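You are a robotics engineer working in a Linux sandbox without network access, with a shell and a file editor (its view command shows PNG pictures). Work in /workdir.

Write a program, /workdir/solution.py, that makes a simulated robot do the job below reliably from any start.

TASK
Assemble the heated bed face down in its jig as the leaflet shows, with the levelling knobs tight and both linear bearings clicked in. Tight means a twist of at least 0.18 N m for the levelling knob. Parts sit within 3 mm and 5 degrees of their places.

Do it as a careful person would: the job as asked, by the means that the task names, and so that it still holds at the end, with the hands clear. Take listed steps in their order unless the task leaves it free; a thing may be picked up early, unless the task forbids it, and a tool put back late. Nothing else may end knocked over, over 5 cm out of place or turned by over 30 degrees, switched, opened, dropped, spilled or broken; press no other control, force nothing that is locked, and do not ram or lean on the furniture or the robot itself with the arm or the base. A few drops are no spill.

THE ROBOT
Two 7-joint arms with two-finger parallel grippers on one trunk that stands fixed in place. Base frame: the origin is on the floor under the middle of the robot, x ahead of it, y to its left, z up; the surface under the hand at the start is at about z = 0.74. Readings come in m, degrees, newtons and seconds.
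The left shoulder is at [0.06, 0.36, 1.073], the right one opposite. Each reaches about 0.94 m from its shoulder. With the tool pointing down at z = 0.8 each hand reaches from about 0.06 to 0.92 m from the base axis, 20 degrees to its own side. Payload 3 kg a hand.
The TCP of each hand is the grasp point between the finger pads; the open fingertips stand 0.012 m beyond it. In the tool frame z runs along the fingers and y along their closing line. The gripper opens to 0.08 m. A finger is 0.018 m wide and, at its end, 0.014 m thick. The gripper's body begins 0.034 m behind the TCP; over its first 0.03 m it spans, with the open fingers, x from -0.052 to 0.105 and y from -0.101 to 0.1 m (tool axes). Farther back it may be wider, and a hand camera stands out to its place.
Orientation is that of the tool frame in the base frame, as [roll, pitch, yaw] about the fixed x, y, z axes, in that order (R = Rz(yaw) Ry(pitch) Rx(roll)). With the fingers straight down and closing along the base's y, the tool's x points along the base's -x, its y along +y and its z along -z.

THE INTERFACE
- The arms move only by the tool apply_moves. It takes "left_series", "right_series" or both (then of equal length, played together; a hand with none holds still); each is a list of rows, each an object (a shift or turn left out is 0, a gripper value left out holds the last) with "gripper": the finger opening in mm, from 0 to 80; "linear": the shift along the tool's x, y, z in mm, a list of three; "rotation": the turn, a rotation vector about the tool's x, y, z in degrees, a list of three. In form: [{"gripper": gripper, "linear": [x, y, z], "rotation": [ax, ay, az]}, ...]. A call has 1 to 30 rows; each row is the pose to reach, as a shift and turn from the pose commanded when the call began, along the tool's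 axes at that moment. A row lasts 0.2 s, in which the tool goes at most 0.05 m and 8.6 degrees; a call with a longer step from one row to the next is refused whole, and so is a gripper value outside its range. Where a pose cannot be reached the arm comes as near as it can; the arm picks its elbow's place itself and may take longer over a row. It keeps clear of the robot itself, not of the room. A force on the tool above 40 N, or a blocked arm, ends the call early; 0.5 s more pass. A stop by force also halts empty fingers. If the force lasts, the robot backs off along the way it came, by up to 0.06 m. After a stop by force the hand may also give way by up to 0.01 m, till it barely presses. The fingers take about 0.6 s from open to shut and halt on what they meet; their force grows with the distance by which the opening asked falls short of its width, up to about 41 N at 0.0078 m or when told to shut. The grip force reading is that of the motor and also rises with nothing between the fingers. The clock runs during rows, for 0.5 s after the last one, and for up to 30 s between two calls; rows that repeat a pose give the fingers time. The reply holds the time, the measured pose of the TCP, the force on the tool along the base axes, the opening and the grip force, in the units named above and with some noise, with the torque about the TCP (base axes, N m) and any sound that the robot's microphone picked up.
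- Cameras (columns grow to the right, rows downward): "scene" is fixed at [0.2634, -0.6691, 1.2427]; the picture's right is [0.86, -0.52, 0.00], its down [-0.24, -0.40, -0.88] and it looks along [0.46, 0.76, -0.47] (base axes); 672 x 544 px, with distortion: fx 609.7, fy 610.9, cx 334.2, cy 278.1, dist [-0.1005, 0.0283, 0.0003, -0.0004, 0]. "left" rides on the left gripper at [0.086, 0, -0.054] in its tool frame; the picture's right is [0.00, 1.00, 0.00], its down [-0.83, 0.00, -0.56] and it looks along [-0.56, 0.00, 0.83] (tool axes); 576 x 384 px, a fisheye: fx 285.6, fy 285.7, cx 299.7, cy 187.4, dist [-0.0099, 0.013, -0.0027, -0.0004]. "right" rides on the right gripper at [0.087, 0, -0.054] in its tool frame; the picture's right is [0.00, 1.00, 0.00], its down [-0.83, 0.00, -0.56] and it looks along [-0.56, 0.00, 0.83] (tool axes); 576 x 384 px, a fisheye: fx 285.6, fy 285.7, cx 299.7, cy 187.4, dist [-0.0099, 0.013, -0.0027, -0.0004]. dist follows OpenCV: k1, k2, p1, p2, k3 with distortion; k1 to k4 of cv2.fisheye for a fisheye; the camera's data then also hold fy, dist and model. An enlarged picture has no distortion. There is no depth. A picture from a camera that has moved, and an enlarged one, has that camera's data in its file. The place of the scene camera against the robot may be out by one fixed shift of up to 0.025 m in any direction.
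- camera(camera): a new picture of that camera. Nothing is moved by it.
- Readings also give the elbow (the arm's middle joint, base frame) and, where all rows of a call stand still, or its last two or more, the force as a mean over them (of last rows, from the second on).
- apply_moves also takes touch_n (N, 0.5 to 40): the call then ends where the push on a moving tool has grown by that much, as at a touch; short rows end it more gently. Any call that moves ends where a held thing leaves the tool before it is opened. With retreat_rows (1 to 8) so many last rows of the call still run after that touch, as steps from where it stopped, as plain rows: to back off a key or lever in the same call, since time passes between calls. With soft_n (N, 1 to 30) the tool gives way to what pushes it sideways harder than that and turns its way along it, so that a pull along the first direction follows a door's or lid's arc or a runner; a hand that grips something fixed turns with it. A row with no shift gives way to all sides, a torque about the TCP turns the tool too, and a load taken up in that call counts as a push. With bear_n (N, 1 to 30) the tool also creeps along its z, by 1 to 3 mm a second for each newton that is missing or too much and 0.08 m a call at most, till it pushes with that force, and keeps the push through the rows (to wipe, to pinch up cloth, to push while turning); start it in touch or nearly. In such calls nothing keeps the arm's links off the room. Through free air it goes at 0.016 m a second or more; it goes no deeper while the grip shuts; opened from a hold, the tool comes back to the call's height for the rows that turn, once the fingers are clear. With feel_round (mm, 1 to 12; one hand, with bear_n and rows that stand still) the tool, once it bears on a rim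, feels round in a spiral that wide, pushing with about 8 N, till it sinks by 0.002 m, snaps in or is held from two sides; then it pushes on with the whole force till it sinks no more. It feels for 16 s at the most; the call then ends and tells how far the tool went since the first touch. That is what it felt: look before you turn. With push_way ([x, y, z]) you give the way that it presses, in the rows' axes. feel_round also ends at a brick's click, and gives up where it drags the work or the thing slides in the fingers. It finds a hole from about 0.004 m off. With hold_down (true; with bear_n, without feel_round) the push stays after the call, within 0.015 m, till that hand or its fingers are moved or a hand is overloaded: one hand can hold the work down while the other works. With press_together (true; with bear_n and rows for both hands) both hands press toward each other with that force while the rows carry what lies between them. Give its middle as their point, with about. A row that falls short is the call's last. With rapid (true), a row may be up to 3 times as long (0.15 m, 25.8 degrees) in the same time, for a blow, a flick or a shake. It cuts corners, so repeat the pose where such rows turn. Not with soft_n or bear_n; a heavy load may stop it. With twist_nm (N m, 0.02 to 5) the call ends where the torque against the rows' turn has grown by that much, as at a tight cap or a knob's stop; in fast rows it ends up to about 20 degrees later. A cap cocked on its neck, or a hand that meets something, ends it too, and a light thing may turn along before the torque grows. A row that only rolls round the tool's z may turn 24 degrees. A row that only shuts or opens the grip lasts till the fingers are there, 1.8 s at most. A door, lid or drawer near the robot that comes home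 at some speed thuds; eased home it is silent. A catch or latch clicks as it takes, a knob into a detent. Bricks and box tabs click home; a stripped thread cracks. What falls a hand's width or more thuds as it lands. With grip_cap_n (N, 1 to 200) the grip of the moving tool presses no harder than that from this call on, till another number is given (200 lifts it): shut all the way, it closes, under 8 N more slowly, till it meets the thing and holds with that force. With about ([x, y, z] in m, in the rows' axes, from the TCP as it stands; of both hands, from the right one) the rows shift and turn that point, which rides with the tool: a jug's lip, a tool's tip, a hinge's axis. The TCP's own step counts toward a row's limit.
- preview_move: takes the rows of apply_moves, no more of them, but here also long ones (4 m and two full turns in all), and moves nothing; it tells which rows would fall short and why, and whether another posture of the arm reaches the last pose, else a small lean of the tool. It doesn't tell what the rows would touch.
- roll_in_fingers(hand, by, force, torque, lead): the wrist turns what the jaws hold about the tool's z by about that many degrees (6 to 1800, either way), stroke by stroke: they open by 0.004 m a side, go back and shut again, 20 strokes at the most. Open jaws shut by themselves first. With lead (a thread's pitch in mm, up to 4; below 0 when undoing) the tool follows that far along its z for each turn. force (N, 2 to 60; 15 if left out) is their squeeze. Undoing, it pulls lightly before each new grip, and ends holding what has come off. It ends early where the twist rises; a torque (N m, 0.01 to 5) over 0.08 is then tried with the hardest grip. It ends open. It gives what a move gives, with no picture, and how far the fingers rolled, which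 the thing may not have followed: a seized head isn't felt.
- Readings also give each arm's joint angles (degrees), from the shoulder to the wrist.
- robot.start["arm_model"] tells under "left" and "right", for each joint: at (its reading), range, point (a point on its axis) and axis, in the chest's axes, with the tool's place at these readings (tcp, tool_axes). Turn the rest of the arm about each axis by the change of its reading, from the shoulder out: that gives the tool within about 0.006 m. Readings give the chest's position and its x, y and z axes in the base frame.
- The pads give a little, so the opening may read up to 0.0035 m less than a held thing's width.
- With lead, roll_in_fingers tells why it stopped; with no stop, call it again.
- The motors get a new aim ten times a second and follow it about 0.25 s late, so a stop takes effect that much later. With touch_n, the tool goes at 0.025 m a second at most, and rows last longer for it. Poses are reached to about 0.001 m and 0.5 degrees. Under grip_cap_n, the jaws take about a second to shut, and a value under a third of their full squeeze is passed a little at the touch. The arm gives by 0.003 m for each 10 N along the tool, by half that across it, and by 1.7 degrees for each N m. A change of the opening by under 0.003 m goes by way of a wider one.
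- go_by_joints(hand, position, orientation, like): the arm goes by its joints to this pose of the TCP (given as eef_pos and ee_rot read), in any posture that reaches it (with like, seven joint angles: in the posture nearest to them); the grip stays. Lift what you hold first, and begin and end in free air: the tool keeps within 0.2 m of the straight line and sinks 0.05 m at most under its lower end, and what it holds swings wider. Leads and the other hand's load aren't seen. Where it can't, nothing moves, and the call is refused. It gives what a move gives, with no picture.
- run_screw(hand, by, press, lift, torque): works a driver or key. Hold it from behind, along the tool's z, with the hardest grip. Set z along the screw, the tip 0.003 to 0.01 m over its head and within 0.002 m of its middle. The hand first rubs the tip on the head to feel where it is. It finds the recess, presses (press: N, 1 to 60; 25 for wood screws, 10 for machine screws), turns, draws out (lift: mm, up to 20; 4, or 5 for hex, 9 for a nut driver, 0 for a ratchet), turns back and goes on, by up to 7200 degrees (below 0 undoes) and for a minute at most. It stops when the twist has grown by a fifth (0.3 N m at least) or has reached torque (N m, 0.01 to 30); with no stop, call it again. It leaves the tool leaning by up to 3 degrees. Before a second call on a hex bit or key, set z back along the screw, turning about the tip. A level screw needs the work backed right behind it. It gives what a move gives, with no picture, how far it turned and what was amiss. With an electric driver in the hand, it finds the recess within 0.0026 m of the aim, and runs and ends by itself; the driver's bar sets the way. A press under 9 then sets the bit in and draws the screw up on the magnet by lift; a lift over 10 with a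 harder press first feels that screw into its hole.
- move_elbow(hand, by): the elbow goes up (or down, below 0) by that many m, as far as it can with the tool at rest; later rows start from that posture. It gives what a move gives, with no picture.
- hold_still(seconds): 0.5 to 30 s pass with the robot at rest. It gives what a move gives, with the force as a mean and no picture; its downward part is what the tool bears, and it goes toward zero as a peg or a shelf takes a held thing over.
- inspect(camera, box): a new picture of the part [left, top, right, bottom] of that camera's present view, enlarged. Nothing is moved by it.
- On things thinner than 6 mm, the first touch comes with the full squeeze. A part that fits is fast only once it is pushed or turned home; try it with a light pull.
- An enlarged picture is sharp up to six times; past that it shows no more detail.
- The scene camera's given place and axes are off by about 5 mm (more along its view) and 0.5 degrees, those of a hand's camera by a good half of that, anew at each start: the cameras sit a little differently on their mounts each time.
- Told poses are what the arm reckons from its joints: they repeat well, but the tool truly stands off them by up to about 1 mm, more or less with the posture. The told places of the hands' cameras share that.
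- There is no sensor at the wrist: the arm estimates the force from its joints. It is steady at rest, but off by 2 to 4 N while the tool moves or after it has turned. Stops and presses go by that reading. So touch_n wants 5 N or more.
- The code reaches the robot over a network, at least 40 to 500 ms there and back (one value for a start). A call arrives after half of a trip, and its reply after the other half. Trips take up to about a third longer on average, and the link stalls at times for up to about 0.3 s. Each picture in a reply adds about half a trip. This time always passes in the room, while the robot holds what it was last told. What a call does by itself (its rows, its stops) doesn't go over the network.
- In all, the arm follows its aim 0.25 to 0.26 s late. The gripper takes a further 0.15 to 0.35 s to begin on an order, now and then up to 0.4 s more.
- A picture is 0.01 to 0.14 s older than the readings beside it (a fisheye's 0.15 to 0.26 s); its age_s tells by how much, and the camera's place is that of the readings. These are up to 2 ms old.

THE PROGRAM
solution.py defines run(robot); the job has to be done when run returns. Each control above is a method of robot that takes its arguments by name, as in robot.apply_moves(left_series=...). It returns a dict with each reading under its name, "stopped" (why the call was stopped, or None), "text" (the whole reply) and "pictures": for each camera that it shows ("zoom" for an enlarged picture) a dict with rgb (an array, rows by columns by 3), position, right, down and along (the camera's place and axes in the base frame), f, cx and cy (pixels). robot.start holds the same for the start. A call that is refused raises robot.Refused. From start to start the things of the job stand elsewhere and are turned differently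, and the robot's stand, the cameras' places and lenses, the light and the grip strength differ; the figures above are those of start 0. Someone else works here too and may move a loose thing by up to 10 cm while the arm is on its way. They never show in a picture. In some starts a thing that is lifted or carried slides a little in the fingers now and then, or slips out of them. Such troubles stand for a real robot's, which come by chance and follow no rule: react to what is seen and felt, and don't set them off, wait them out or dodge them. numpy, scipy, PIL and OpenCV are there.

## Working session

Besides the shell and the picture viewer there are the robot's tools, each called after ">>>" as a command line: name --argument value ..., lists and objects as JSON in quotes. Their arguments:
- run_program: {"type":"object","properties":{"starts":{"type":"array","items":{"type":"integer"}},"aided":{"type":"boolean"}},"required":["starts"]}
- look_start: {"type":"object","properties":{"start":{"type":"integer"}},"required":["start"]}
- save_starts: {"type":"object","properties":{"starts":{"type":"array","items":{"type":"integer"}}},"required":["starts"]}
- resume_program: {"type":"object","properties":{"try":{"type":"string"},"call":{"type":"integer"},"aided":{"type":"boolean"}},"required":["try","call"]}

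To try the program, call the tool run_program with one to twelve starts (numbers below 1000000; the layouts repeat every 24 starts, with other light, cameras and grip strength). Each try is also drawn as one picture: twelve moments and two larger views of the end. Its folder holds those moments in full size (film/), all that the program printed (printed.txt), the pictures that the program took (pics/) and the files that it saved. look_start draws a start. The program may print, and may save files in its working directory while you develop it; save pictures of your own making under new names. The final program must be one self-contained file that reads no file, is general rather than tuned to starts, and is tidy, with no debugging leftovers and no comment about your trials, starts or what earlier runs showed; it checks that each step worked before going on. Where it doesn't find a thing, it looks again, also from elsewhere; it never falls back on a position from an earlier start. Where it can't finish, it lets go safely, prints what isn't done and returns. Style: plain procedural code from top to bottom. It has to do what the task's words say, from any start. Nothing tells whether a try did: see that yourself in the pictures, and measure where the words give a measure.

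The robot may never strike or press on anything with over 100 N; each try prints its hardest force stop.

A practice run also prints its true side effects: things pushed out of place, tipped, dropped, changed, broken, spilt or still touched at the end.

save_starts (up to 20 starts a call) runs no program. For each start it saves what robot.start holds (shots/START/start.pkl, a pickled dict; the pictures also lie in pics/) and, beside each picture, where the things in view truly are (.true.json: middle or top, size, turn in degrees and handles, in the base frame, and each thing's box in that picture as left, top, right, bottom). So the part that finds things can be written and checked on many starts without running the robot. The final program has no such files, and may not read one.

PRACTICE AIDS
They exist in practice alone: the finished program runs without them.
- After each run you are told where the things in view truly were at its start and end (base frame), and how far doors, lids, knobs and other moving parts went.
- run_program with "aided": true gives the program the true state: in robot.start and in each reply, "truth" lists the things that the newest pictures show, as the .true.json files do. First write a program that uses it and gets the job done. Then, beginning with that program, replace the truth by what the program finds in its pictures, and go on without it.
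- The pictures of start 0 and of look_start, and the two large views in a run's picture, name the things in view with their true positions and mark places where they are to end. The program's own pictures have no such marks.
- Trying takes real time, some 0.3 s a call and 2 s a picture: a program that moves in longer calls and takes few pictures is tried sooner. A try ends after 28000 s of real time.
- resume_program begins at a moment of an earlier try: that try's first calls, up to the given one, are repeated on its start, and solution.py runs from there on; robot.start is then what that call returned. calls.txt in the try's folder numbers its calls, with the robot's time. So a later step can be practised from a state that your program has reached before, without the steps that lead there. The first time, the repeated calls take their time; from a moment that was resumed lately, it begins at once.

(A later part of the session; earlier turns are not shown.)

>>> run_program --starts '[12,13,14,15,16,17,18,19,20,21,22,23]'

```text
start 12: the program ran to its end; ended at 1189 s after 700 calls; force stops 0; side effects: none; picture: runs/020_start12/film.png
truly, at the start (base frame, m): cable guide middle [0.767, -0.076, 0.747], turned 126.0 degrees; short silicone spacer middle [0.473, 0.007, 0.747], turned 79.0 degrees; silicone spacer middle [0.789, 0.043, 0.749], turned -109.0 degrees; silicone spacer middle [0.689, -0.063, 0.749], turned -128.0 degrees; silicone spacer middle [0.55, -0.225, 0.749], turned 50.0 degrees; bed carriage middle [0.443, 0.241, 0.749], turned -1.0 degrees; linear bearing middle [0.641, -0.066, 0.747], turned -121.0 degrees; linear bearing middle [0.519, -0.277, 0.747], turned 56.0 degrees; levelling knob middle [0.518,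 -0.056, 0.747], turned -51.0 degrees; levelling knob middle [0.644, -0.185, 0.747], turned 76.0 degrees; levelling knob middle [0.924, -0.245, 0.747], turned 73.0 degrees; levelling knob middle [0.902, 0.311, 0.747], turned -123.0 degrees; pinned planet carrier middle [0.58, -0.395, 0.755], turned -70.0 degrees; heated bed middle [0.655, 0.09, 0.758], turned -90.0 degrees; bare stepper motor middle [0.57, -0.505, 0.771], turned -86.0 degrees; ring gear housing middle [0.707, -0.468, 0.751], turned -78.0 degrees
truly, at the end (base frame, m): cable guide middle [0.73, 0.035, 0.75], turned -90.0 degrees; short silicone spacer middle [0.724, 0.021, 0.753], turned 99.0 degrees; silicone spacer middle [0.584, 0.021, 0.752], turned 156.0 degrees; silicone spacer middle [0.725, 0.161, 0.752], turned -103.0 degrees; silicone spacer middle [0.585, 0.16, 0.752], turned 117.0 degrees; bed carriage middle [0.655, 0.091, 0.77], turned -90.0 degrees; linear bearing middle [0.641, -0.066, 0.747], turned -121.0 degrees; linear bearing middle [0.519, -0.277, 0.747], turned 56.0 degrees; levelling knob middle [0.724, 0.02, 0.77], turned -168.0 degrees; levelling knob middle [0.725, 0.16, 0.77], turned 54.0 degrees; levelling knob middle [0.924, -0.245, 0.747], turned 73.0 degrees; levelling knob middle [0.585, 0.161, 0.77], turned 155.0 degrees; bare stepper motor middle [0.57, -0.505, 0.771], turned -86.0 degrees; pinned planet carrier middle [0.58, -0.395, 0.755], turned -70.0 degrees; ring gear housing middle [0.707, -0.468, 0.751], turned -78.0 degrees; bearing bridge middle [0.728, -0.806, 0.758], turned -98.0 degrees
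Stopped: dev stop surveys. Not done: knob, bearing, bearing

start 13: the program ran to its end; ended at 1244 s after 723 calls; force stops 0; side effects: none; picture: runs/020_start13/film.png
truly, at the start (base frame, m): cable guide middle [0.445, 0.073, 0.747], turned 152.0 degrees; short silicone spacer middle [0.387, -0.149, 0.747], turned 22.0 degrees; silicone spacer middle [0.524, -0.139, 0.749], turned -51.0 degrees; silicone spacer middle [0.777, -0.001, 0.749], turned 95.0 degrees; silicone spacer middle [0.731, -0.077, 0.749], turned 104.0 degrees; bed carriage middle [0.704, 0.477, 0.749], turned -71.0 degrees; linear bearing middle [0.687, -0.013, 0.747], turned 111.0 degrees; linear bearing middle [0.594, -0.164, 0.747], turned 60.0 degrees; levelling knob middle [0.584, -0.009, 0.747], turned -75.0 degrees; levelling knob middle [0.81, -0.193, 0.747], turned 93.0 degrees; levelling knob middle [0.711, -0.215, 0.747], turned 121.0 degrees; levelling knob middle [0.568, 0.331, 0.747], turned 91.0 degrees; pinned planet carrier middle [0.58, -0.345, 0.755], turned -70.0 degrees; heated bed middle [0.655, 0.14, 0.758], turned -90.0 degrees; bare stepper motor middle [0.57, -0.455, 0.771], turned -86.0 degrees; ring gear housing middle [0.707, -0.418, 0.751], turned -78.0 degrees
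truly, at the end (base frame, m): cable guide middle [0.73, 0.083, 0.75], turned -90.0 degrees; short silicone spacer middle [0.725, 0.069, 0.753], turned 82.0 degrees; silicone spacer middle [0.725, 0.209, 0.752], turned 13.0 degrees; silicone spacer middle [0.585, 0.07, 0.752], turned -166.0 degrees; bed carriage middle [0.655, 0.14, 0.77], turned -91.0 degrees; linear bearing middle [0.618, 0.14, 0.775], turned 90.0 degrees; linear bearing middle [0.692, 0.139, 0.774], turned 90.0 degrees; levelling knob middle [0.725, 0.21, 0.77], turned -115.0 degrees; levelling knob middle [0.585, 0.071, 0.77], turned 42.0 degrees; levelling knob middle [0.725, 0.07, 0.77], turned -30.0 degrees; bare stepper motor middle [0.57, -0.455, 0.771], turned -86.0 degrees; pinned planet carrier middle [0.58, -0.345, 0.755], turned -70.0 degrees; ring gear housing middle [0.707, -0.418, 0.751], turned -78.0 degrees; bearing bridge middle [0.728, -0.756, 0.758], turned -98.0 degrees; leaflet middle [0.899, -0.59, 0.873], turned -90.0 degrees
The heated bed is assembled.

start 14: the program ran to its end; ended at 1172 s after 702 calls; force stops 0; side effects: none; picture: runs/020_start14/film.png
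truly, at the start (base frame, m): cable guide middle [0.675, 0.001, 0.747], turned 121.0 degrees; short silicone spacer middle [0.467, -0.097, 0.747], turned -10.0 degrees; silicone spacer middle [0.596, -0.265, 0.749], turned -18.0 degrees; silicone spacer middle [0.773, -0.186, 0.749], turned 59.0 degrees; silicone spacer middle [0.505, -0.16, 0.749], turned -97.0 degrees; bed carriage middle [0.564, 0.458, 0.749], turned 59.0 degrees; linear bearing middle [0.622, -0.169, 0.747], turned 165.0 degrees; linear bearing middle [0.727, -0.268, 0.747], turned -43.0 degrees; levelling knob middle [0.585, -0.057, 0.747], turned 166.0 degrees; levelling knob middle [0.76, -0.04, 0.747], turned -169.0 degrees; levelling knob middle [0.454, 0.076, 0.747], turned -151.0 degrees; levelling knob middle [0.492, 0.223, 0.747], turned -12.0 degrees; pinned planet carrier middle [0.58, -0.345, 0.755], turned -70.0 degrees; bare stepper motor middle [0.57, -0.455, 0.771], turned -86.0 degrees; heated bed middle [0.655, 0.14, 0.758], turned -90.0 degrees; ring gear housing middle [0.707, -0.418, 0.751], turned -78.0 degrees
truly, at the end (base frame, m): cable guide middle [0.73, 0.084, 0.75], turned -89.0 degrees; short silicone spacer middle [0.724, 0.07, 0.753], turned 59.0 degrees; silicone spacer middle [0.584, 0.21, 0.752], turned 77.0 degrees; silicone spacer middle [0.585, 0.071, 0.752], turned 109.0 degrees; silicone spacer middle [0.725, 0.209, 0.752], turned -26.0 degrees; bed carriage middle [0.655, 0.141, 0.77], turned 90.0 degrees; linear bearing middle [0.692, 0.14, 0.774], turned 90.0 degrees; linear bearing middle [0.618, 0.141, 0.775], turned -90.0 degrees; levelling knob middle [0.585, 0.21, 0.77], turned 94.0 degrees; levelling knob middle [0.585, 0.07, 0.77],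 turned 165.0 degrees; levelling knob middle [0.725, 0.21, 0.77], turned -158.0 degrees; levelling knob middle [0.725, 0.07, 0.77], turned -144.0 degrees; bare stepper motor middle [0.57, -0.455, 0.771], turned -86.0 degrees; pinned planet carrier middle [0.58, -0.345, 0.755], turned -70.0 degrees; ring gear housing middle [0.707, -0.418, 0.751], turned -78.0 degrees; bearing bridge middle [0.728, -0.756, 0.758], turned -98.0 degrees
The heated bed is assembled.

start 15: the program ran to its end; ended at 1105 s after 667 calls; force stops 1, the hardest at 50 N; side effects: none; picture: runs/020_start15/film.png
truly, at the start (base frame, m): cable guide middle [0.78, -0.119, 0.747], turned 10.0 degrees; short silicone spacer middle [0.603, -0.054, 0.747], turned 111.0 degrees; silicone spacer middle [0.781, 0.235, 0.749], turned 115.0 degrees; silicone spacer middle [0.675, 0.001, 0.749], turned -47.0 degrees; silicone spacer middle [0.368, 0.0, 0.749], turned -62.0 degrees; bed carriage middle [0.574, 0.482, 0.749], turned -159.0 degrees; linear bearing middle [0.663, 0.048, 0.747], turned 143.0 degrees; linear bearing middle [0.733, -0.173, 0.747], turned 11.0 degrees; levelling knob middle [0.49, 0.159, 0.747], turned 20.0 degrees; levelling knob middle [0.477, 0.0, 0.747], turned 29.0 degrees; levelling knob middle [0.579, -0.172, 0.747], turned -177.0 degrees; levelling knob middle [0.758, 0.365, 0.747], turned -115.0 degrees; pinned planet carrier middle [0.58, -0.295, 0.755], turned -70.0 degrees; heated bed middle [0.655, 0.19, 0.758], turned -90.0 degrees; bare stepper motor middle [0.57, -0.405, 0.771], turned -86.0 degrees
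truly, at the end (base frame, m): cable guide middle [0.73, 0.133, 0.75], turned -90.0 degrees; short silicone spacer middle [0.724, 0.12, 0.753], turned 101.0 degrees; silicone spacer middle [0.584, 0.12, 0.752], turned 34.0 degrees; silicone spacer middle [0.725, 0.259, 0.752], turned 4.0 degrees; bed carriage middle [0.655, 0.19, 0.77], turned 90.0 degrees; linear bearing middle [0.692, 0.19, 0.774], turned 90.0 degrees; linear bearing middle [0.618, 0.19, 0.775], turned -90.0 degrees; levelling knob middle [0.725, 0.12, 0.77], turned -78.0 degrees; levelling knob middle [0.725, 0.26, 0.77], turned -4.0 degrees; levelling knob middle [0.585, 0.12, 0.77], turned 138.0 degrees; levelling knob middle [0.585, 0.26, 0.77], turned 122.0 degrees; bare stepper motor middle [0.57, -0.405, 0.771], turned -86.0 degrees; pinned planet carrier middle [0.58, -0.295, 0.755], turned -70.0 degrees; bearing bridge middle [0.727, -0.707, 0.758], turned -98.0 degrees; ring gear housing middle [0.707, -0.369, 0.751], turned -78.0 degrees; leaflet middle [0.899, -0.54, 0.873], turned -90.0 degrees
The heated bed is assembled.

start 16: the program ran to its end; ended at 1154 s after 665 calls; force stops 0; side effects: none; picture: runs/020_start16/film.png
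truly, at the start (base frame, m): cable guide middle [0.662, -0.177, 0.747], turned 168.0 degrees; short silicone spacer middle [0.565, -0.056, 0.747], turned -146.0 degrees; silicone spacer middle [0.576, 0.201, 0.749], turned 15.0 degrees; silicone spacer middle [0.58, -0.14, 0.749], turned 46.0 degrees; silicone spacer middle [0.516, 0.058, 0.749], turned -178.0 degrees; bed carriage middle [0.587, 0.443, 0.749], turned 17.0 degrees; linear bearing middle [0.767, -0.014, 0.747], turned 166.0 degrees; linear bearing middle [0.836, -0.003, 0.747], turned 75.0 degrees; levelling knob middle [0.801, -0.166, 0.747], turned 17.0 degrees; levelling knob middle [0.515, -0.175, 0.747], turned 142.0 degrees; levelling knob middle [0.644, -0.061, 0.747], turned -30.0 degrees; levelling knob middle [0.514, 0.134, 0.747], turned 102.0 degrees; heated bed middle [0.705, 0.19, 0.758], turned -90.0 degrees; bare stepper motor middle [0.62, -0.405, 0.771], turned -86.0 degrees; pinned planet carrier middle [0.63, -0.295, 0.755], turned -70.0 degrees; ring gear housing middle [0.757, -0.368, 0.751], turned -78.0 degrees
truly, at the end (base frame, m): cable guide middle [0.78, 0.134, 0.75], turned -89.0 degrees; short silicone spacer middle [0.775, 0.12, 0.753], turned -132.0 degrees; silicone spacer middle [0.635, 0.121, 0.752], turned 71.0 degrees; silicone spacer middle [0.635, 0.26, 0.752], turned -158.0 degrees; bed carriage middle [0.705, 0.19, 0.77], turned -91.0 degrees; linear bearing middle [0.742, 0.19, 0.774], turned 90.0 degrees; linear bearing middle [0.668, 0.191, 0.775], turned -90.0 degrees; levelling knob middle [0.635, 0.121, 0.77], turned -46.0 degrees; levelling knob middle [0.775, 0.26, 0.77], turned 113.0 degrees; levelling knob middle [0.635, 0.261, 0.77],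 turned -87.0 degrees; levelling knob middle [0.775, 0.12, 0.77], turned 12.0 degrees; bare stepper motor middle [0.62, -0.405, 0.771], turned -86.0 degrees; pinned planet carrier middle [0.63, -0.295, 0.755], turned -70.0 degrees; ring gear housing middle [0.757, -0.368, 0.751], turned -78.0 degrees; bearing bridge middle [0.778, -0.706, 0.758], turned -98.0 degrees
The heated bed is assembled.

start 17: the program ran to its end; ended at 1177 s after 682 calls; force stops 0; side effects: none; picture: runs/020_start17/film.png
truly, at the start (base frame, m): cable guide middle [0.719, 0.045, 0.747], turned -27.0 degrees; short silicone spacer middle [0.695, -0.005, 0.747], turned -72.0 degrees; silicone spacer middle [0.596, -0.189, 0.749], turned 11.0 degrees; silicone spacer middle [0.472, 0.192, 0.749], turned 70.0 degrees; silicone spacer middle [0.75, -0.014, 0.749], turned -69.0 degrees; bed carriage middle [0.658, 0.426, 0.749], turned -108.0 degrees; linear bearing middle [0.433, 0.084, 0.747], turned 48.0 degrees; linear bearing middle [0.426, 0.005, 0.747], turned 130.0 degrees; levelling knob middle [0.55, 0.019, 0.747], turned -18.0 degrees; levelling knob middle [0.5, 0.106, 0.747], turned -120.0 degrees; levelling knob middle [0.423, -0.157, 0.747], turned -178.0 degrees; levelling knob middle [0.875, 0.432, 0.747], turned 77.0 degrees; pinned planet carrier middle [0.58, -0.295, 0.755], turned -70.0 degrees; heated bed middle [0.655, 0.19, 0.758], turned -90.0 degrees; bare stepper motor middle [0.57, -0.405, 0.771], turned -86.0 degrees
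truly, at the end (base frame, m): cable guide middle [0.73, 0.134, 0.75], turned -90.0 degrees; short silicone spacer middle [0.724, 0.12, 0.753], turned -27.0 degrees; silicone spacer middle [0.585, 0.259, 0.752], turned 27.0 degrees; silicone spacer middle [0.725, 0.26, 0.752], turned 121.0 degrees; silicone spacer middle [0.584, 0.12, 0.752], turned 10.0 degrees; bed carriage middle [0.655, 0.19, 0.77], turned -90.0 degrees; linear bearing middle [0.692, 0.19, 0.774], turned 90.0 degrees; linear bearing middle [0.618, 0.19, 0.775], turned 90.0 degrees; levelling knob middle [0.725, 0.26, 0.77], turned -49.0 degrees; levelling knob middle [0.724, 0.12, 0.77], turned 150.0 degrees; levelling knob middle [0.585, 0.26, 0.77], turned 141.0 degrees; levelling knob middle [0.584, 0.12, 0.77], turned -21.0 degrees; bare stepper motor middle [0.57, -0.405, 0.771], turned -86.0 degrees; pinned planet carrier middle [0.58, -0.295, 0.755], turned -70.0 degrees; bearing bridge middle [0.728, -0.706, 0.758], turned -98.0 degrees; ring gear housing middle [0.707, -0.368, 0.751], turned -78.0 degrees
The heated bed is assembled.

start 18: the program ran to its end; ended at 1699 s after 976 calls; force stops 1, the hardest at 40 N; side effects: gb lower was pushed out of place; picture: runs/020_start18/film.png
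truly, at the start (base frame, m): cable guide middle [0.46, -0.067, 0.747], turned 82.0 degrees; short silicone spacer middle [0.666, -0.18, 0.747], turned 112.0 degrees; silicone spacer middle [0.441, -0.191, 0.749], turned 116.0 degrees; silicone spacer middle [0.646, -0.042, 0.749], turned -96.0 degrees; silicone spacer middle [0.654, -0.24, 0.749], turned -104.0 degrees; bed carriage middle [0.451, 0.368, 0.749], turned 135.0 degrees; linear bearing middle [0.899, -0.115, 0.747], turned 10.0 degrees; linear bearing middle [0.593, -0.085, 0.747], turned -9.0 degrees; levelling knob middle [0.49, 0.047, 0.747], turned 32.0 degrees; levelling knob middle [0.564, -0.155, 0.747], turned 3.0 degrees; levelling knob middle [0.818, -0.171, 0.747], turned 144.0 degrees; levelling knob middle [0.631, 0.282, 0.747], turned 135.0 degrees; heated bed middle [0.655, 0.14, 0.758], turned -90.0 degrees; pinned planet carrier middle [0.58, -0.345, 0.755], turned -70.0 degrees; bare stepper motor middle [0.57, -0.455, 0.771], turned -86.0 degrees; leaflet middle [0.884, 0.144, 0.873], turned -94.0 degrees
truly, at the end (base frame, m): cable guide middle [0.751, 0.085, 0.755], turned -78.0 degrees; short silicone spacer middle [0.748, 0.071, 0.759], turned -102.0 degrees; silicone spacer middle [0.585, 0.184, 0.753], turned -66.0 degrees; silicone spacer middle [0.609, 0.047, 0.757], turned -59.0 degrees; bed carriage middle [0.667, 0.128, 0.773], turned 100.0 degrees; linear bearing middle [0.899, -0.115, 0.747], turned 10.0 degrees; linear bearing middle [0.703, 0.135, 0.777], turned -80.0 degrees; levelling knob middle [0.748, 0.071, 0.776], turned 28.0 degrees; levelling knob middle [0.586, 0.185, 0.771], turned -43.0 degrees; levelling knob middle [0.61, 0.047, 0.776], turned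 124.0 degrees; levelling knob middle [0.724, 0.209, 0.771], turned 130.0 degrees; bare stepper motor middle [0.57, -0.455, 0.771], turned -86.0 degrees; ring gear housing middle [0.707, -0.418, 0.751], turned -78.0 degrees; bearing bridge middle [0.728, -0.756, 0.758], turned -98.0 degrees; leaflet middle [0.899, -0.59, 0.873], turned -90.0 degrees; pinned planet carrier middle [0.521, -0.18, 0.755], turned -45.0 degrees
Stopped: no bearing could be found and taken. Not done: bearing

start 19: the program ran to its end; ended at 1021 s after 572 calls; force stops 0; side effects: none; picture: runs/020_start19/film.png
truly, at the start (base frame, m): cable guide middle [0.657, 0.016, 0.747], turned 28.0 degrees; short silicone spacer middle [0.688, -0.042, 0.747], turned -79.0 degrees; silicone spacer middle [0.654, -0.122, 0.749], turned -60.0 degrees; silicone spacer middle [0.506, -0.064, 0.749], turned 102.0 degrees; silicone spacer middle [0.447, -0.012, 0.749], turned 111.0 degrees; bed carriage middle [0.449, 0.444, 0.749], turned 113.0 degrees; linear bearing middle [0.563, -0.133, 0.747], turned -100.0 degrees; linear bearing middle [0.594, 0.04, 0.747], turned 106.0 degrees; levelling knob middle [0.465, 0.085, 0.747], turned -35.0 degrees; levelling knob middle [0.485, 0.152, 0.747], turned -171.0 degrees; levelling knob middle [0.5, 0.004, 0.747], turned -124.0 degrees; levelling knob middle [0.712, 0.486, 0.747], turned 121.0 degrees; pinned planet carrier middle [0.58, -0.295, 0.755], turned -70.0 degrees; heated bed middle [0.655, 0.19, 0.758], turned -90.0 degrees; bare stepper motor middle [0.57, -0.405, 0.771], turned -86.0 degrees; ring gear housing middle [0.707, -0.368, 0.751], turned -78.0 degrees
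truly, at the end (base frame, m): cable guide middle [0.73, 0.134, 0.75], turned -90.0 degrees; short silicone spacer middle [0.724, 0.12, 0.753], turned -69.0 degrees; silicone spacer middle [0.584, 0.121, 0.752], turned -41.0 degrees; silicone spacer middle [0.585, 0.26, 0.752], turned 134.0 degrees; silicone spacer middle [0.725, 0.26, 0.752], turned 140.0 degrees; bed carriage middle [0.655, 0.191, 0.77], turned 90.0 degrees; linear bearing middle [0.618, 0.191, 0.775], turned -90.0 degrees; linear bearing middle [0.692, 0.19, 0.774], turned 90.0 degrees; levelling knob middle [0.725, 0.26, 0.77], turned -71.0 degrees; levelling knob middle [0.725, 0.12, 0.77], turned 99.0 degrees; levelling knob middle [0.585, 0.26, 0.77], turned 176.0 degrees; levelling knob middle [0.585, 0.12, 0.77], turned 16.0 degrees; bare stepper motor middle [0.57, -0.405, 0.771], turned -86.0 degrees; pinned planet carrier middle [0.58, -0.295, 0.755], turned -70.0 degrees; bearing bridge middle [0.728, -0.706, 0.758], turned -98.0 degrees; ring gear housing middle [0.707, -0.368, 0.751], turned -78.0 degrees
The heated bed is assembled.

start 20: the program ran to its end; ended at 1274 s after 659 calls; force stops 0; side effects: none; picture: runs/020_start20/film.png
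truly, at the start (base frame, m): cable guide middle [0.636, -0.015, 0.747], turned -80.0 degrees; short silicone spacer middle [0.777, 0.143, 0.747], turned 173.0 degrees; silicone spacer middle [0.584, -0.107, 0.749], turned -111.0 degrees; silicone spacer middle [0.43, 0.038, 0.749], turned -60.0 degrees; silicone spacer middle [0.746, -0.079, 0.749], turned -35.0 degrees; bed carriage middle [0.533, 0.379, 0.749], turned -36.0 degrees; linear bearing middle [0.515, -0.066, 0.747], turned -88.0 degrees; linear bearing middle [0.59, -0.191, 0.747], turned -92.0 degrees; levelling knob middle [0.916, -0.178, 0.747], turned 127.0 degrees; levelling knob middle [0.574, -0.023, 0.747], turned 67.0 degrees; levelling knob middle [0.437, -0.163, 0.747], turned 159.0 degrees; levelling knob middle [0.704, 0.294, 0.747], turned 0.0 degrees; heated bed middle [0.655, 0.14, 0.758], turned -90.0 degrees; pinned planet carrier middle [0.58, -0.345, 0.755], turned -70.0 degrees; bare stepper motor middle [0.57, -0.455, 0.771], turned -86.0 degrees; ring gear housing middle [0.707, -0.419, 0.751], turned -78.0 degrees
truly, at the end (base frame, m): cable guide middle [0.73, 0.084, 0.75], turned -90.0 degrees; short silicone spacer middle [0.724, 0.07, 0.753], turned 96.0 degrees; silicone spacer middle [0.585, 0.211, 0.752], turned -77.0 degrees; silicone spacer middle [0.726, 0.21, 0.752], turned -29.0 degrees; silicone spacer middle [0.584, 0.071, 0.752], turned 51.0 degrees; bed carriage middle [0.655, 0.141, 0.77], turned -90.0 degrees; linear bearing middle [0.515, -0.066, 0.747], turned -88.0 degrees; linear bearing middle [0.59, -0.191, 0.747], turned -92.0 degrees; levelling knob middle [0.916, -0.178, 0.747], turned 127.0 degrees; levelling knob middle [0.725, 0.07,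 0.77], turned -25.0 degrees; levelling knob middle [0.725, 0.21, 0.77], turned 144.0 degrees; levelling knob middle [0.585, 0.21, 0.77], turned -151.0 degrees; bare stepper motor middle [0.57, -0.455, 0.771], turned -86.0 degrees; pinned planet carrier middle [0.58, -0.345, 0.755], turned -70.0 degrees; ring gear housing middle [0.707, -0.419, 0.751], turned -78.0 degrees; bearing bridge middle [0.727, -0.757, 0.758], turned -98.0 degrees
Stopped: dev stop surveys. Not done: knob, bearing, bearing

start 21: the program ran to its end; ended at 1446 s after 704 calls; force stops 0; side effects: none; picture: runs/020_start21/film.png
truly, at the start (base frame, m): cable guide middle [0.841, -0.318, 0.747], turned -85.0 degrees; short silicone spacer middle [0.562, 0.018, 0.747], turned 148.0 degrees; silicone spacer middle [0.725, -0.274, 0.749], turned -58.0 degrees; silicone spacer middle [0.679, -0.093, 0.749], turned 38.0 degrees; silicone spacer middle [0.437, 0.041, 0.749], turned -51.0 degrees; bed carriage middle [0.639, 0.432, 0.749], turned -8.0 degrees; linear bearing middle [0.483, -0.084, 0.747], turned 80.0 degrees; linear bearing middle [0.696, -0.039, 0.747], turned -25.0 degrees; levelling knob middle [0.798, -0.083, 0.747], turned -1.0 degrees; levelling knob middle [0.825, 0.223, 0.747], turned -128.0 degrees; levelling knob middle [0.609, -0.124, 0.747], turned -158.0 degrees; levelling knob middle [0.824, 0.38, 0.747], turned -143.0 degrees; heated bed middle [0.705, 0.09, 0.758], turned -90.0 degrees; pinned planet carrier middle [0.63, -0.395, 0.755], turned -70.0 degrees; bare stepper motor middle [0.62, -0.505, 0.771], turned -86.0 degrees; leaflet middle [0.978, 0.057, 0.873], turned -91.0 degrees
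truly, at the end (base frame, m): cable guide middle [0.78, 0.033, 0.75], turned -91.0 degrees; short silicone spacer middle [0.774, 0.02, 0.753], turned 161.0 degrees; silicone spacer middle [0.635, 0.021, 0.752], turned 6.0 degrees; silicone spacer middle [0.635, 0.161, 0.752], turned 52.0 degrees; silicone spacer middle [0.776, 0.16, 0.752], turned -22.0 degrees; bed carriage middle [0.705, 0.09, 0.77], turned -90.0 degrees; linear bearing middle [0.742, 0.089, 0.774], turned 89.0 degrees; linear bearing middle [0.668, 0.09, 0.775], turned -91.0 degrees; levelling knob middle [0.635, 0.021, 0.77], turned -19.0 degrees; levelling knob middle [0.635, 0.161, 0.77], turned 54.0 degrees; levelling knob middle [0.775, 0.02, 0.77], turned 90.0 degrees; levelling knob middle [0.775, 0.16, 0.77], turned 136.0 degrees; bare stepper motor middle [0.62, -0.505, 0.771], turned -86.0 degrees; pinned planet carrier middle [0.63, -0.395, 0.755], turned -70.0 degrees; ring gear housing middle [0.757, -0.468, 0.751], turned -78.0 degrees; bearing bridge middle [0.778, -0.806, 0.758], turned -98.0 degrees
The heated bed is assembled.

start 22: the program ran to its end; ended at 1221 s after 709 calls; force stops 0; side effects: none; picture: runs/020_start22/film.png
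truly, at the start (base frame, m): cable guide middle [0.491, 0.077, 0.747], turned 108.0 degrees; short silicone spacer middle [0.733, -0.209, 0.747], turned 39.0 degrees; silicone spacer middle [0.738, -0.094, 0.749], turned 124.0 degrees; silicone spacer middle [0.559, -0.023, 0.749], turned -114.0 degrees; silicone spacer middle [0.445, -0.125, 0.749], turned -171.0 degrees; bed carriage middle [0.59, 0.401, 0.749], turned 179.0 degrees; linear bearing middle [0.403, -0.067, 0.747], turned -84.0 degrees; linear bearing middle [0.602, -0.111, 0.747], turned 95.0 degrees; levelling knob middle [0.669, -0.048, 0.747], turned -27.0 degrees; levelling knob middle [0.401, 0.041, 0.747], turned -26.0 degrees; levelling knob middle [0.741, -0.285, 0.747], turned -14.0 degrees; levelling knob middle [0.478, 0.198, 0.747], turned 132.0 degrees; heated bed middle [0.655, 0.14, 0.758], turned -90.0 degrees; pinned planet carrier middle [0.58, -0.345, 0.755], turned -70.0 degrees; leaflet middle [0.916, 0.139, 0.873], turned -91.0 degrees; bare stepper motor middle [0.57, -0.455, 0.771], turned -86.0 degrees
truly, at the end (base frame, m): cable guide middle [0.73, 0.084, 0.75], turned -90.0 degrees; short silicone spacer middle [0.725, 0.07, 0.753], turned 81.0 degrees; silicone spacer middle [0.584, 0.071, 0.752], turned 168.0 degrees; silicone spacer middle [0.725, 0.209, 0.752], turned -117.0 degrees; bed carriage middle [0.655, 0.14, 0.77], turned 90.0 degrees; linear bearing middle [0.692, 0.14, 0.774], turned -90.0 degrees; linear bearing middle [0.618, 0.14, 0.775], turned 90.0 degrees; levelling knob middle [0.725, 0.21, 0.77], turned -74.0 degrees; levelling knob middle [0.584, 0.071, 0.77], turned -76.0 degrees; levelling knob middle [0.724, 0.07, 0.77], turned 32.0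 degrees; bare stepper motor middle [0.57, -0.455, 0.771], turned -86.0 degrees; pinned planet carrier middle [0.58, -0.345, 0.755], turned -70.0 degrees; ring gear housing middle [0.707, -0.418, 0.751], turned -78.0 degrees; bearing bridge middle [0.728, -0.756, 0.758], turned -98.0 degrees; leaflet middle [0.899, -0.59, 0.873], turned -90.0 degrees
The heated bed is assembled.

start 23: the program ran to its end; ended at 1255 s after 623 calls; force stops 0; side effects: none; picture: runs/020_start23/film.png
truly, at the start (base frame, m): cable guide middle [0.737, -0.082, 0.747], turned 127.0 degrees; short silicone spacer middle [0.433, 0.038, 0.747], turned 11.0 degrees; silicone spacer middle [0.79, 0.124, 0.749], turned -179.0 degrees; silicone spacer middle [0.386, -0.142, 0.749], turned 153.0 degrees; silicone spacer middle [0.48, -0.066, 0.749], turned -100.0 degrees; bed carriage middle [0.509, 0.404, 0.749], turned 106.0 degrees; linear bearing middle [0.48, 0.106, 0.747], turned 133.0 degrees; linear bearing middle [0.681, -0.01, 0.747], turned 95.0 degrees; levelling knob middle [0.82, -0.139, 0.747], turned -14.0 degrees; levelling knob middle [0.597, -0.047, 0.747], turned -3.0 degrees; levelling knob middle [0.629, -0.179, 0.747], turned 44.0 degrees; levelling knob middle [0.773, 0.332, 0.747], turned 8.0 degrees; pinned planet carrier middle [0.58, -0.345, 0.755], turned -70.0 degrees; ring gear housing middle [0.707, -0.418, 0.751], turned -78.0 degrees; heated bed middle [0.655, 0.14, 0.758], turned -90.0 degrees; bare stepper motor middle [0.57, -0.455, 0.771], turned -86.0 degrees
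truly, at the end (base frame, m): cable guide middle [0.731, 0.084, 0.75], turned -90.0 degrees; short silicone spacer middle [0.725, 0.07, 0.753], turned 20.0 degrees; silicone spacer middle [0.585, 0.071, 0.752], turned 111.0 degrees; silicone spacer middle [0.725, 0.21, 0.752], turned -161.0 degrees; silicone spacer middle [0.586, 0.211, 0.752], turned -67.0 degrees; bed carriage middle [0.655, 0.14, 0.77], turned 90.0 degrees; linear bearing middle [0.692, 0.14, 0.774], turned 90.0 degrees; linear bearing middle [0.618, 0.14, 0.775], turned 90.0 degrees; levelling knob middle [0.585, 0.071, 0.77], turned -65.0 degrees; levelling knob middle [0.725, 0.07, 0.77], turned -75.0 degrees; levelling knob middle [0.585, 0.211, 0.77], turned 7.0 degrees; levelling knob middle [0.725, 0.21, 0.77], turned -93.0 degrees; bare stepper motor middle [0.57, -0.455, 0.771], turned -86.0 degrees; pinned planet carrier middle [0.58, -0.345, 0.755], turned -70.0 degrees; ring gear housing middle [0.707, -0.418, 0.751], turned -78.0 degrees; bearing bridge middle [0.728, -0.756, 0.758], turned -98.0 degrees
The heated bed is assembled.
```

```bash
cd /workdir; python3 an.py 020; for s in 12 20; do tac runs/020_start$s/trace.txt | sed '/== call/q' | tac | grep -v "^#\|  fit" | cut -c1-200 | head -14; done; grep -B3 "passed its limit" runs/020_start15/trace.txt | cut -c1-200
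```

```text
12 | ca33:.pd.pi sh80:.pi sp105:.pi sp130:.pd.P.pi sp184:.pi ca209:.pi kn237:.pi18[47,48,45,10,45] kn317:.pd.pi17[53,12,33,57,25] kn416:.pd.pi17[9,56,30,18,32] kn513:.GGS.GGS.GG.GGS.GGS.GG.GGS.GGS.GGS
13 | ca33:.P.pi sh65:.p!IF.pd.pi sp149:.pi sp174:.pd.pi sp221:.pd.pi ca268:.p~~~Ki kn310:.pi18[40,55,54,12,72] kn390:.pi16[11,30,53,23,33] kn464:.pd.pi16[1,24,65,62,56] kn560:.pd.pi16[3,28,49,18,26] be656:.pi be684:..pi
14 | ca33:.p~i sh60:.pi sp85:.pi sp110:.pd.pi sp157:.pd.PS.pd.pi ca258:.pi kn286:.pi17[8,44,39,44,28] kn363:.pi17[28,50,30,17,50] kn440:.pi16[9,34,43,18,32] kn514:.pd.p~i18[16,44,34,17,30] be618:.pi be646:.pd.pi
15 | ca33:.pd.pi sh80:.pi sp105:.pi sp130:.pi sp155:.pi ca180:.pi kn208:.pi17[-2,24,62,41,31] kn285:.pi!11[-4,-17,-5,-10,-3]N12[2,23,55,47,38]M kn393:.pi16[-17,20,32,58,63] kn467:.p!IF.pi17[40,34,17,23,45] be583:.pi be611:.pd.pi
16 | ca33:.pd.pi sh80:.pi sp105:.P.pi sp144:.pi sp169:.pi ca194:.pi kn222:.pi16[2,19,23,48,41] kn296:.pi16[9,50,33,27,24] kn370:.pi17[24,20,13,27,49] kn447:.pd.pi21[33,16,22,47,33] be558:.pd.pi be608:.pd.pi
17 | ca33:.P.pd.p!IF.pi sh124:.pi sp149:.pi sp174:.p~i sp201:.p!d.pd.pi ca267:.pi kn295:.pi17[6,59,51,61,26] kn372:.pi18[31,40,7,39,37] kn452:.pi16[5,24,60,28,49] kn526:.pd.pi16[-8,20,75,33,34] be620:.pi be648:.pi
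18 | ca33:.pi sh59:.pd.pi sp106:.pd.pi sp153:.pi sp178:.pd.pi ca225:.pi kn253:.pi78[15,25,28,20,34] kn513:.pi40[-1,19,25,30,34] kn659:.pi16[-4,29,36,47,30] kn733:.pd.pi17[14,31,35,51,33] be832:.pi be860:.GG....!P.pd.x7P.x7
19 | ca33:.pd.pi sh80:.pi sp105:.pi sp130:.pi sp155:.pi ca180:.pi kn208:.pi17[9,55,59,52,23] kn285:.pi16[8,53,61,36,35] kn359:.pi17[2,47,43,34,46] kn436:.pi16[-10,58,47,49,41] be510:.pi be538:.pi
20 | ca33:.pi sh58:.p~i sp85:.pi sp110:.p~i sp137:.pd.pi ca184:.pi kn212:.pi18[40,25,26,17,42] kn292:.pi17[43,9,50,47,49] kn369:.P.GGS.pi16[-2,27,24,33,32] kn480:.GGS.GGS.GGS.GGS.GG.GGS.GGS.GGS
21 | ca33:.pd.p!IF.pi sh119:.pi sp144:.pi sp169:.p~i sp196:.pd.pi ca243:.p!IF.pi kn310:.pi18[52,35,1,63,45] kn390:.pi17[51,47,28,9,62] kn467:.p~i16[1,20,63,45,47] kn543:.pd.pi17[29,13,70,62,37] be642:.pi be670:.pi
22 | ca33:.pi sh59:.P.pd.pi sp113:.pi sp138:.pi sp163:.pd.pi ca210:.pi kn238:.pi17[-18,34,48,44,39] kn315:.pi16[21,40,24,59,34] kn389:.pi18[56,47,11,41,42] kn469:.pd.p!IF.pd.pd.pi17[13,62,41,20,46] be647:.pi be675:.pi
23 | ca33:.pd.pi sh80:.p~i sp107:.pi sp132:.p~i sp159:.pi ca184:.pi kn212:.pi16[7,26,44,31,40] kn286:.pi17[22,47,23,14,34] kn363:.pd.pi17[14,20,29,39,39] kn462:.pd.pi17[40,28,16,42,22] be561:.pi be589:.pi
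== call 513 (knob, [-70. -70.  24.]y0t0)
  > plan_seat(knob, [-70. -70.  24.]y0t0) -> (left, [-70. -70.  24.]y-90t0)
  > best_spot(knob, left, ()) -> [ 930. -246.  745.]
  > match(.., knob, [ 930. -246.  745.]) -> (0.69, [ 924.4 -243.6  740. ]y10t0)
  > face_up((..), [ 924.4 -243.6  740. ]y10t0) -> [ 924.4 -243.6  740. ]y10t0
  > plan_grip(right, left, knob, [ 924.8 -243.5  740. ]y14t0, ()) -> None
  > plan_grip(left, left, knob, [ 924.8 -243.5  740. ]y14t0, ()) -> None
  > best_spot(knob, left, ([ 930. -246.  745.])) -> None
  > best_spot(knob, left, ()) -> [ 926. -244.  745.]
  > match(.., knob, [ 926. -244.  745.]) -> (0.71, [ 923.6 -244.   740. ]y10t0)
  > face_up((..), [ 923.6 -244.   740. ]y10t0) -> [ 923.6 -244.   740. ]y10t0
  > plan_grip(right, left, knob, [ 924.1 -243.9  740. ]y13t0, ()) -> None
  > plan_grip(left, left, knob, [ 924.1 -243.9  740. ]y13t0, ()) -> None
  > best_spot(knob, left, ([ 926. -244.  745.])) -> None
== call 480 (knob, [-70. -70.  24.]y0t0)
  > plan_seat(knob, [-70. -70.  24.]y0t0) -> (left, [-70. -70.  24.]y-90t0)
  > best_spot(knob, left, ()) -> [ 918. -178.  745.]
  > match(.., knob, [ 918. -178.  745.]) -> (0.75, [ 914.8 -177.2  740. ]y10t0)
  > face_up((..), [ 914.8 -177.2  740. ]y10t0) -> [ 914.8 -177.2  740. ]y10t0
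  > plan_grip(right, left, knob, [ 915.4 -176.8  739.8]y7t0, ()) -> None
  > plan_grip(left, left, knob, [ 915.4 -176.8  739.8]y7t0, ()) -> None
  > best_spot(knob, left, ([ 918. -178.  745.])) -> None
  > best_spot(knob, left, ()) -> [ 920. -178.  745.]
  > match(.., knob, [ 920. -178.  745.]) -> (0.73, [ 915.2 -176.4  740. ]y10t0)
  > face_up((..), [ 915.2 -176.4  740. ]y10t0) -> [ 915.2 -176.4  740. ]y10t0
  > plan_grip(right, left, knob, [ 915.3 -176.6  739.8]y7t0, ()) -> None
  > plan_grip(left, left, knob, [ 915.3 -176.6  739.8]y7t0, ()) -> None
  > best_spot(knob, left, ([ 920. -178.  745.])) -> None
#334 535 l tighten<bring<fit_part [725.2 259.  777. ] F=[ 5  2 -2] Tz=0.04 g=38.8/25 q=17,50 
#335 538 l tighten<bring<fit_part [724.7 258.4 777.1] F=[-2  2  2] Tz=-0.2 g=38.8/25 q=45,-114 
#336 540 l tighten<bring<fit_part [724.4 258.5 775.7] F=[-2  1 -2] Tz=-0.1 g=49.0/0 q=45,-114 
#337 541 l tighten<bring<fit_part [724.4 279.3 777.3] F=[ 2  0 -1] Tz=-0.07 g=49.0/0 q=34,-46 !! stopped in row 5 (left hand): the force on the tool passed its limit at 50 N (the readings are from aft
```

```bash
cd /workdir && tac runs/020_start18/trace.txt | sed '/== call/q' | tac | grep -v "<cross\|let_go" | cut -c1-190 | head -90
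```

```text
== call 860 (bearing, [-37.    0.   34.5]y-90t0)
  > plan_seat(bearing, [-37.    0.   34.5]y-90t0) -> (left, [-37.    0.   34.5]y-90t0)
  fit185 pic154 sight_bed<measure_bed at=[654.5 139.9 739.9] d=[-0.1 -0.1  0.1  0.  -0.   0.1] q=0.88
  > best_spot(bearing, left, ()) -> [ 902. -114.  745.]
  > match(.., bearing, [ 902. -114.  745.]) -> (0.32, [ 898.8 -114.8  747.5]y10t0)
  > plan_grip(right, left, bearing, [ 898.8 -114.8  747.5]y10t0, ()) -> None
  > plan_grip(left, left, bearing, [ 898.8 -114.8  747.5]y10t0, ()) -> None
  > best_spot(bearing, left, ([ 902. -114.  745.])) -> [770. -54. 745.]
  > match(.., bearing, [770. -54. 745.]) -> (0.01, [782.8 -38.8 747.5]y90t0)
  > best_spot(bearing, left, ([ 902. -114.  745.], [770. -54. 745.])) -> [772.  72. 745.]
  > match(.., bearing, [772.  72. 745.]) -> (0.05, [750.4  81.6 747.5]y160t0)
  > best_spot(bearing, left, ([ 902. -114.  745.], [770. -54. 745.], [772.  72. 745.])) -> [672.  38. 745.]
  > match(.., bearing, [672.  38. 745.]) -> (0.00, [690.4  14.  747.5]y50t0)
  > best_spot(bearing, left, ([ 902. -114.  745.], [770. -54. 745.], [772.  72. 745.], [672.  38. 745.])) -> [578.  36. 745.]
  > match(.., bearing, [578.  36. 745.]) -> (0.31, [572.4  55.2 747.5]y130t0)
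  > plan_grip(left, left, bearing, [572.4  55.2 747.5]y130t0, ()) -> pose=[572.4  55.2 754.5]y40t180 held=[-0.  0.  7.]y-90t180 opening=54.50 ready=False
#891 1576 l pick<take<bring [572.1  55.6 812.8] F=[ 1 -1  0] Tz=-0.18 g=54.0/0 q=61,-72 
#892 1578 l fly<pick<take [572.1  55.2 775.7] F=[-1  0  0] Tz=-0.01 g=54.0/0 q=57,-70 
#893 1580 l creep<pick<take [572.   55.3 757.1] F=[-2  2  6] Tz=0.07 g=54.4/1 q=56,-70 
#894 1581 l pick<take<bring [569.7  55.8 757.2] F=[-2  3  2] Tz=0.07 g=7.0/40 q=56,-69 !! stopped in row 1 (left hand): the force on the tool passed its limit at 40 N (the readings are from 
  > pick(left, bearing, pose=[572.4  55.2 754.5]y40t180 held=[-0.  0.  7.]y-90t180 opening=54.50 ready=False) -> False
  > best_spot(bearing, left, ([ 902. -114.  745.], [770. -54. 745.], [772.  72. 745.], [672.  38. 745.], [578.  36. 745.])) -> [ 562. -338.  745.]
#901 1600 l park<travel<hover [499.6 540.3 979.6] F=[ 4 -2 -2] Tz=0.32 g=79.9/0 q=-17,-20 
  > match(.., bearing, [ 562. -338.  745.]) -> (0.16, [ 560.4 -338.   747.5]y70t0)
  > plan_grip(right, left, bearing, [ 560.4 -338.   747.5]y70t0, ([572.4  55.2 754.5]y40t180)) -> pose=[ 558.7 -337.4  754.9]y160t165 held=[0.2 0.  7.6]y-90t165 opening=54.50 ready=False
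#907 1608 r pick<take<bring [ 558.5 -337.6  812.7] F=[-1  0 -3] Tz=-0.03 g=54.8/0 q=-16,36 
#908 1609 r fly<pick<take [ 558.8 -335.5  777.1] F=[-1 -1 -3] Tz=0.11 g=54.8/0 q=-15,37 
#909 1611 r creep<pick<take [ 558.6 -336.2  754.8] F=[-2  2  0] Tz=-0.12 g=54.8/0 q=-15,37 
#910 1613 r pick<take<bring [ 558.6 -336.1  754.8] F=[-2  3  0] Tz=-0.13 g=47.4/39 q=-15,37 
#911 1615 r fly<pick<take [ 558.7 -336.6  811.9] F=[-1  0 -1] Tz=-0.08 g=47.4/40 q=-16,36 
  > pick(right, bearing, pose=[ 558.7 -337.4  754.9]y160t165 held=[0.2 0.  7.6]y-90t165 opening=54.50 ready=False) -> True
  fit186 pic171 refine<measure_held at=[ 560.4 -337.2  804.5] d=[ 0. -0.  0.  0.  0.  0.] q=0.00
  fit187 pic171 refine<measure_held at=[ 560.4 -337.2  804.5] d=[ 0. -0.  0.  0.  0.  0.] q=0.00
  > plan_set_down(right, left, bearing, [0.2 0.  7.6]y-90t165) -> [ 498.2 -180.   754.9]y180t165
#915 1620 r fly<set_down<take [ 498.4 -179.7  778.3] F=[-1  1  2] Tz=-0.12 g=47.4/40 q=-18,40 
#916 1622 r creep<set_down<take [ 498.1 -180.2  754.5] F=[ 2 -2  4] Tz=0.08 g=47.7/40 q=-18,40 
  > set_down(right, left, bearing, [0.2 0.  7.6]y-90t165) -> None
  > best_spot(bearing, left, ([ 902. -114.  745.], [770. -54. 745.], [772.  72. 745.], [672.  38. 745.], [578.  36. 745.])) -> [ 516. -202.  745.]
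  > match(.., bearing, [ 516. -202.  745.]) -> (0.11, [ 533.6 -182.8  747.5]y90t0)
  > best_spot(bearing, left, ([ 902. -114.  745.], [770. -54. 745.], [772.  72. 745.], [672.  38. 745.], [578.  36. 745.], [ 516. -202.  745.])) -> [ 594. -328.  745.]
  > match(.., bearing, [ 594. -328.  745.]) -> (0.00, [ 605.2 -352.   747.5]y90t0)
  > best_spot(bearing, left, ([ 902. -114.  745.], [770. -54. 745.], [772.  72. 745.], [672.  38. 745.], [578.  36. 745.], [ 516. -202.  745.])) -> [ 542. -200.  745.]
  > match(.., bearing, [ 542. -200.  745.]) -> (0.04, [ 535.6 -181.6  747.5]y90t0)
  > best_spot(bearing, left, ([ 902. -114.  745.], [770. -54. 745.], [772.  72. 745.], [672.  38. 745.], [578.  36. 745.], [ 516. -202.  745.])) -> [ 504. -182.  745.]
  > match(.., bearing, [ 504. -182.  745.]) -> (0.08, [ 503.2 -177.2  747.5]y90t0)
  > best_spot(bearing, left, ([ 902. -114.  745.], [770. -54. 745.], [772.  72. 745.], [672.  38. 745.], [578.  36. 745.], [ 516. -202.  745.])) -> [756.  58. 745.]
  > match(.., bearing, [756.  58. 745.]) -> (0.06, [767.2  79.6 747.5]y110t0)
  > best_spot(bearing, left, ([ 902. -114.  745.], [770. -54. 745.], [772.  72. 745.], [672.  38. 745.], [578.  36. 745.], [ 516. -202.  745.])) -> [750. 134. 745.]
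  > match(.., bearing, [750. 134. 745.]) -> (0.01, [747.6 134.  747.5]y100t0)
  > best_spot(bearing, left, ([ 902. -114.  745.], [770. -54. 745.], [772.  72. 745.], [672.  38. 745.], [578.  36. 745.], [ 516. -202.  745.])) -> [614.  34. 745.]
  > match(.., bearing, [614.  34. 745.]) -> (0.24, [599.6  26.  747.5]y100t0)
  > plan_grip(left, left, bearing, [599.6  26.  747.5]y100t0, ([572.4  55.2 754.5]y40t180)) -> pose=[599.6  26.  753.2]y100t180 held=[0.  0.  5.7]y-180t180 opening=24.50 ready=True
  fit188 pic188 refine<measure_loose at=[608.6  17.  747.5] d=[ 0.  0.  0.  0.  0. -0.] q=0.00
  fit189 pic188 refine<measure_loose at=[608.6  17.  747.5] d=[ 0.  0.  0.  0.  0. -0.] q=0.00
  > pick(left, bearing, pose=[599.6  26.  753.2]y100t180 held=[0.  0.  5.7]y-180t180 opening=24.50 ready=True) -> False
  > best_spot(bearing, left, ([ 902. -114.  745.], [770. -54. 745.], [772.  72. 745.], [672.  38. 745.], [578.  36. 745.], [ 516. -202.  745.])) -> [686.  38. 745.]
  > match(.., bearing, [686.  38. 745.]) -> (-0.01, [696.4  14.  747.5]y30t0)
  > best_spot(bearing, left, ([ 902. -114.  745.], [770. -54. 745.], [772.  72. 745.], [672.  38. 745.], [578.  36. 745.], [ 516. -202.  745.])) -> [658.  38. 745.]
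  > match(.., bearing, [658.  38. 745.]) -> (-0.00, [634.   26.8 747.5]y140t0)
  > best_spot(bearing, left, ([ 902. -114.  745.], [770. -54. 745.], [772.  72. 745.], [672.  38. 745.], [578.  36. 745.], [ 516. -202.  745.])) -> [750. 136. 745.]
  > match(.., bearing, [750. 136. 745.]) -> (0.00, [746.8 134.4 747.5]y100t0)
  > best_spot(bearing, left, ([ 902. -114.  745.], [770. -54. 745.], [772.  72. 745.], [672.  38. 745.], [578.  36. 745.], [ 516. -202.  745.])) -> [634.  30. 745.]
  > match(.., bearing, [634.  30. 745.]) -> (0.11, [610.   34.8 747.5]y20t0)
  > best_spot(bearing, left, ([ 902. -114.  745.], [770. -54. 745.], [772.  72. 745.], [672.  38. 745.], [578.  36. 745.], [ 516. -202.  745.])) -> [550.  60. 745.]
  > match(.., bearing, [550.  60. 745.]) -> (0.04, [561.2  59.2 747.5]y130t0)
  > best_spot(bearing, left, ([ 902. -114.  745.], [770. -54. 745.], [772.  72. 745.], [672.  38. 745.], [578.  36. 745.], [ 516. -202.  745.])) -> [740. 242. 745.]
  > match(.., bearing, [740. 242. 745.]) -> (0.10, [732.8 219.6 747.5]y120t0)
  > best_spot(bearing, left, ([ 902. -114.  745.], [770. -54. 745.], [772.  72. 745.], [672.  38. 745.], [578.  36. 745.], [ 516. -202.  745.])) -> [788. 254. 745.]
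  > match(.., bearing, [788. 254. 745.]) -> (0.00, [764.8 238.8 747.5]y70t0)
```

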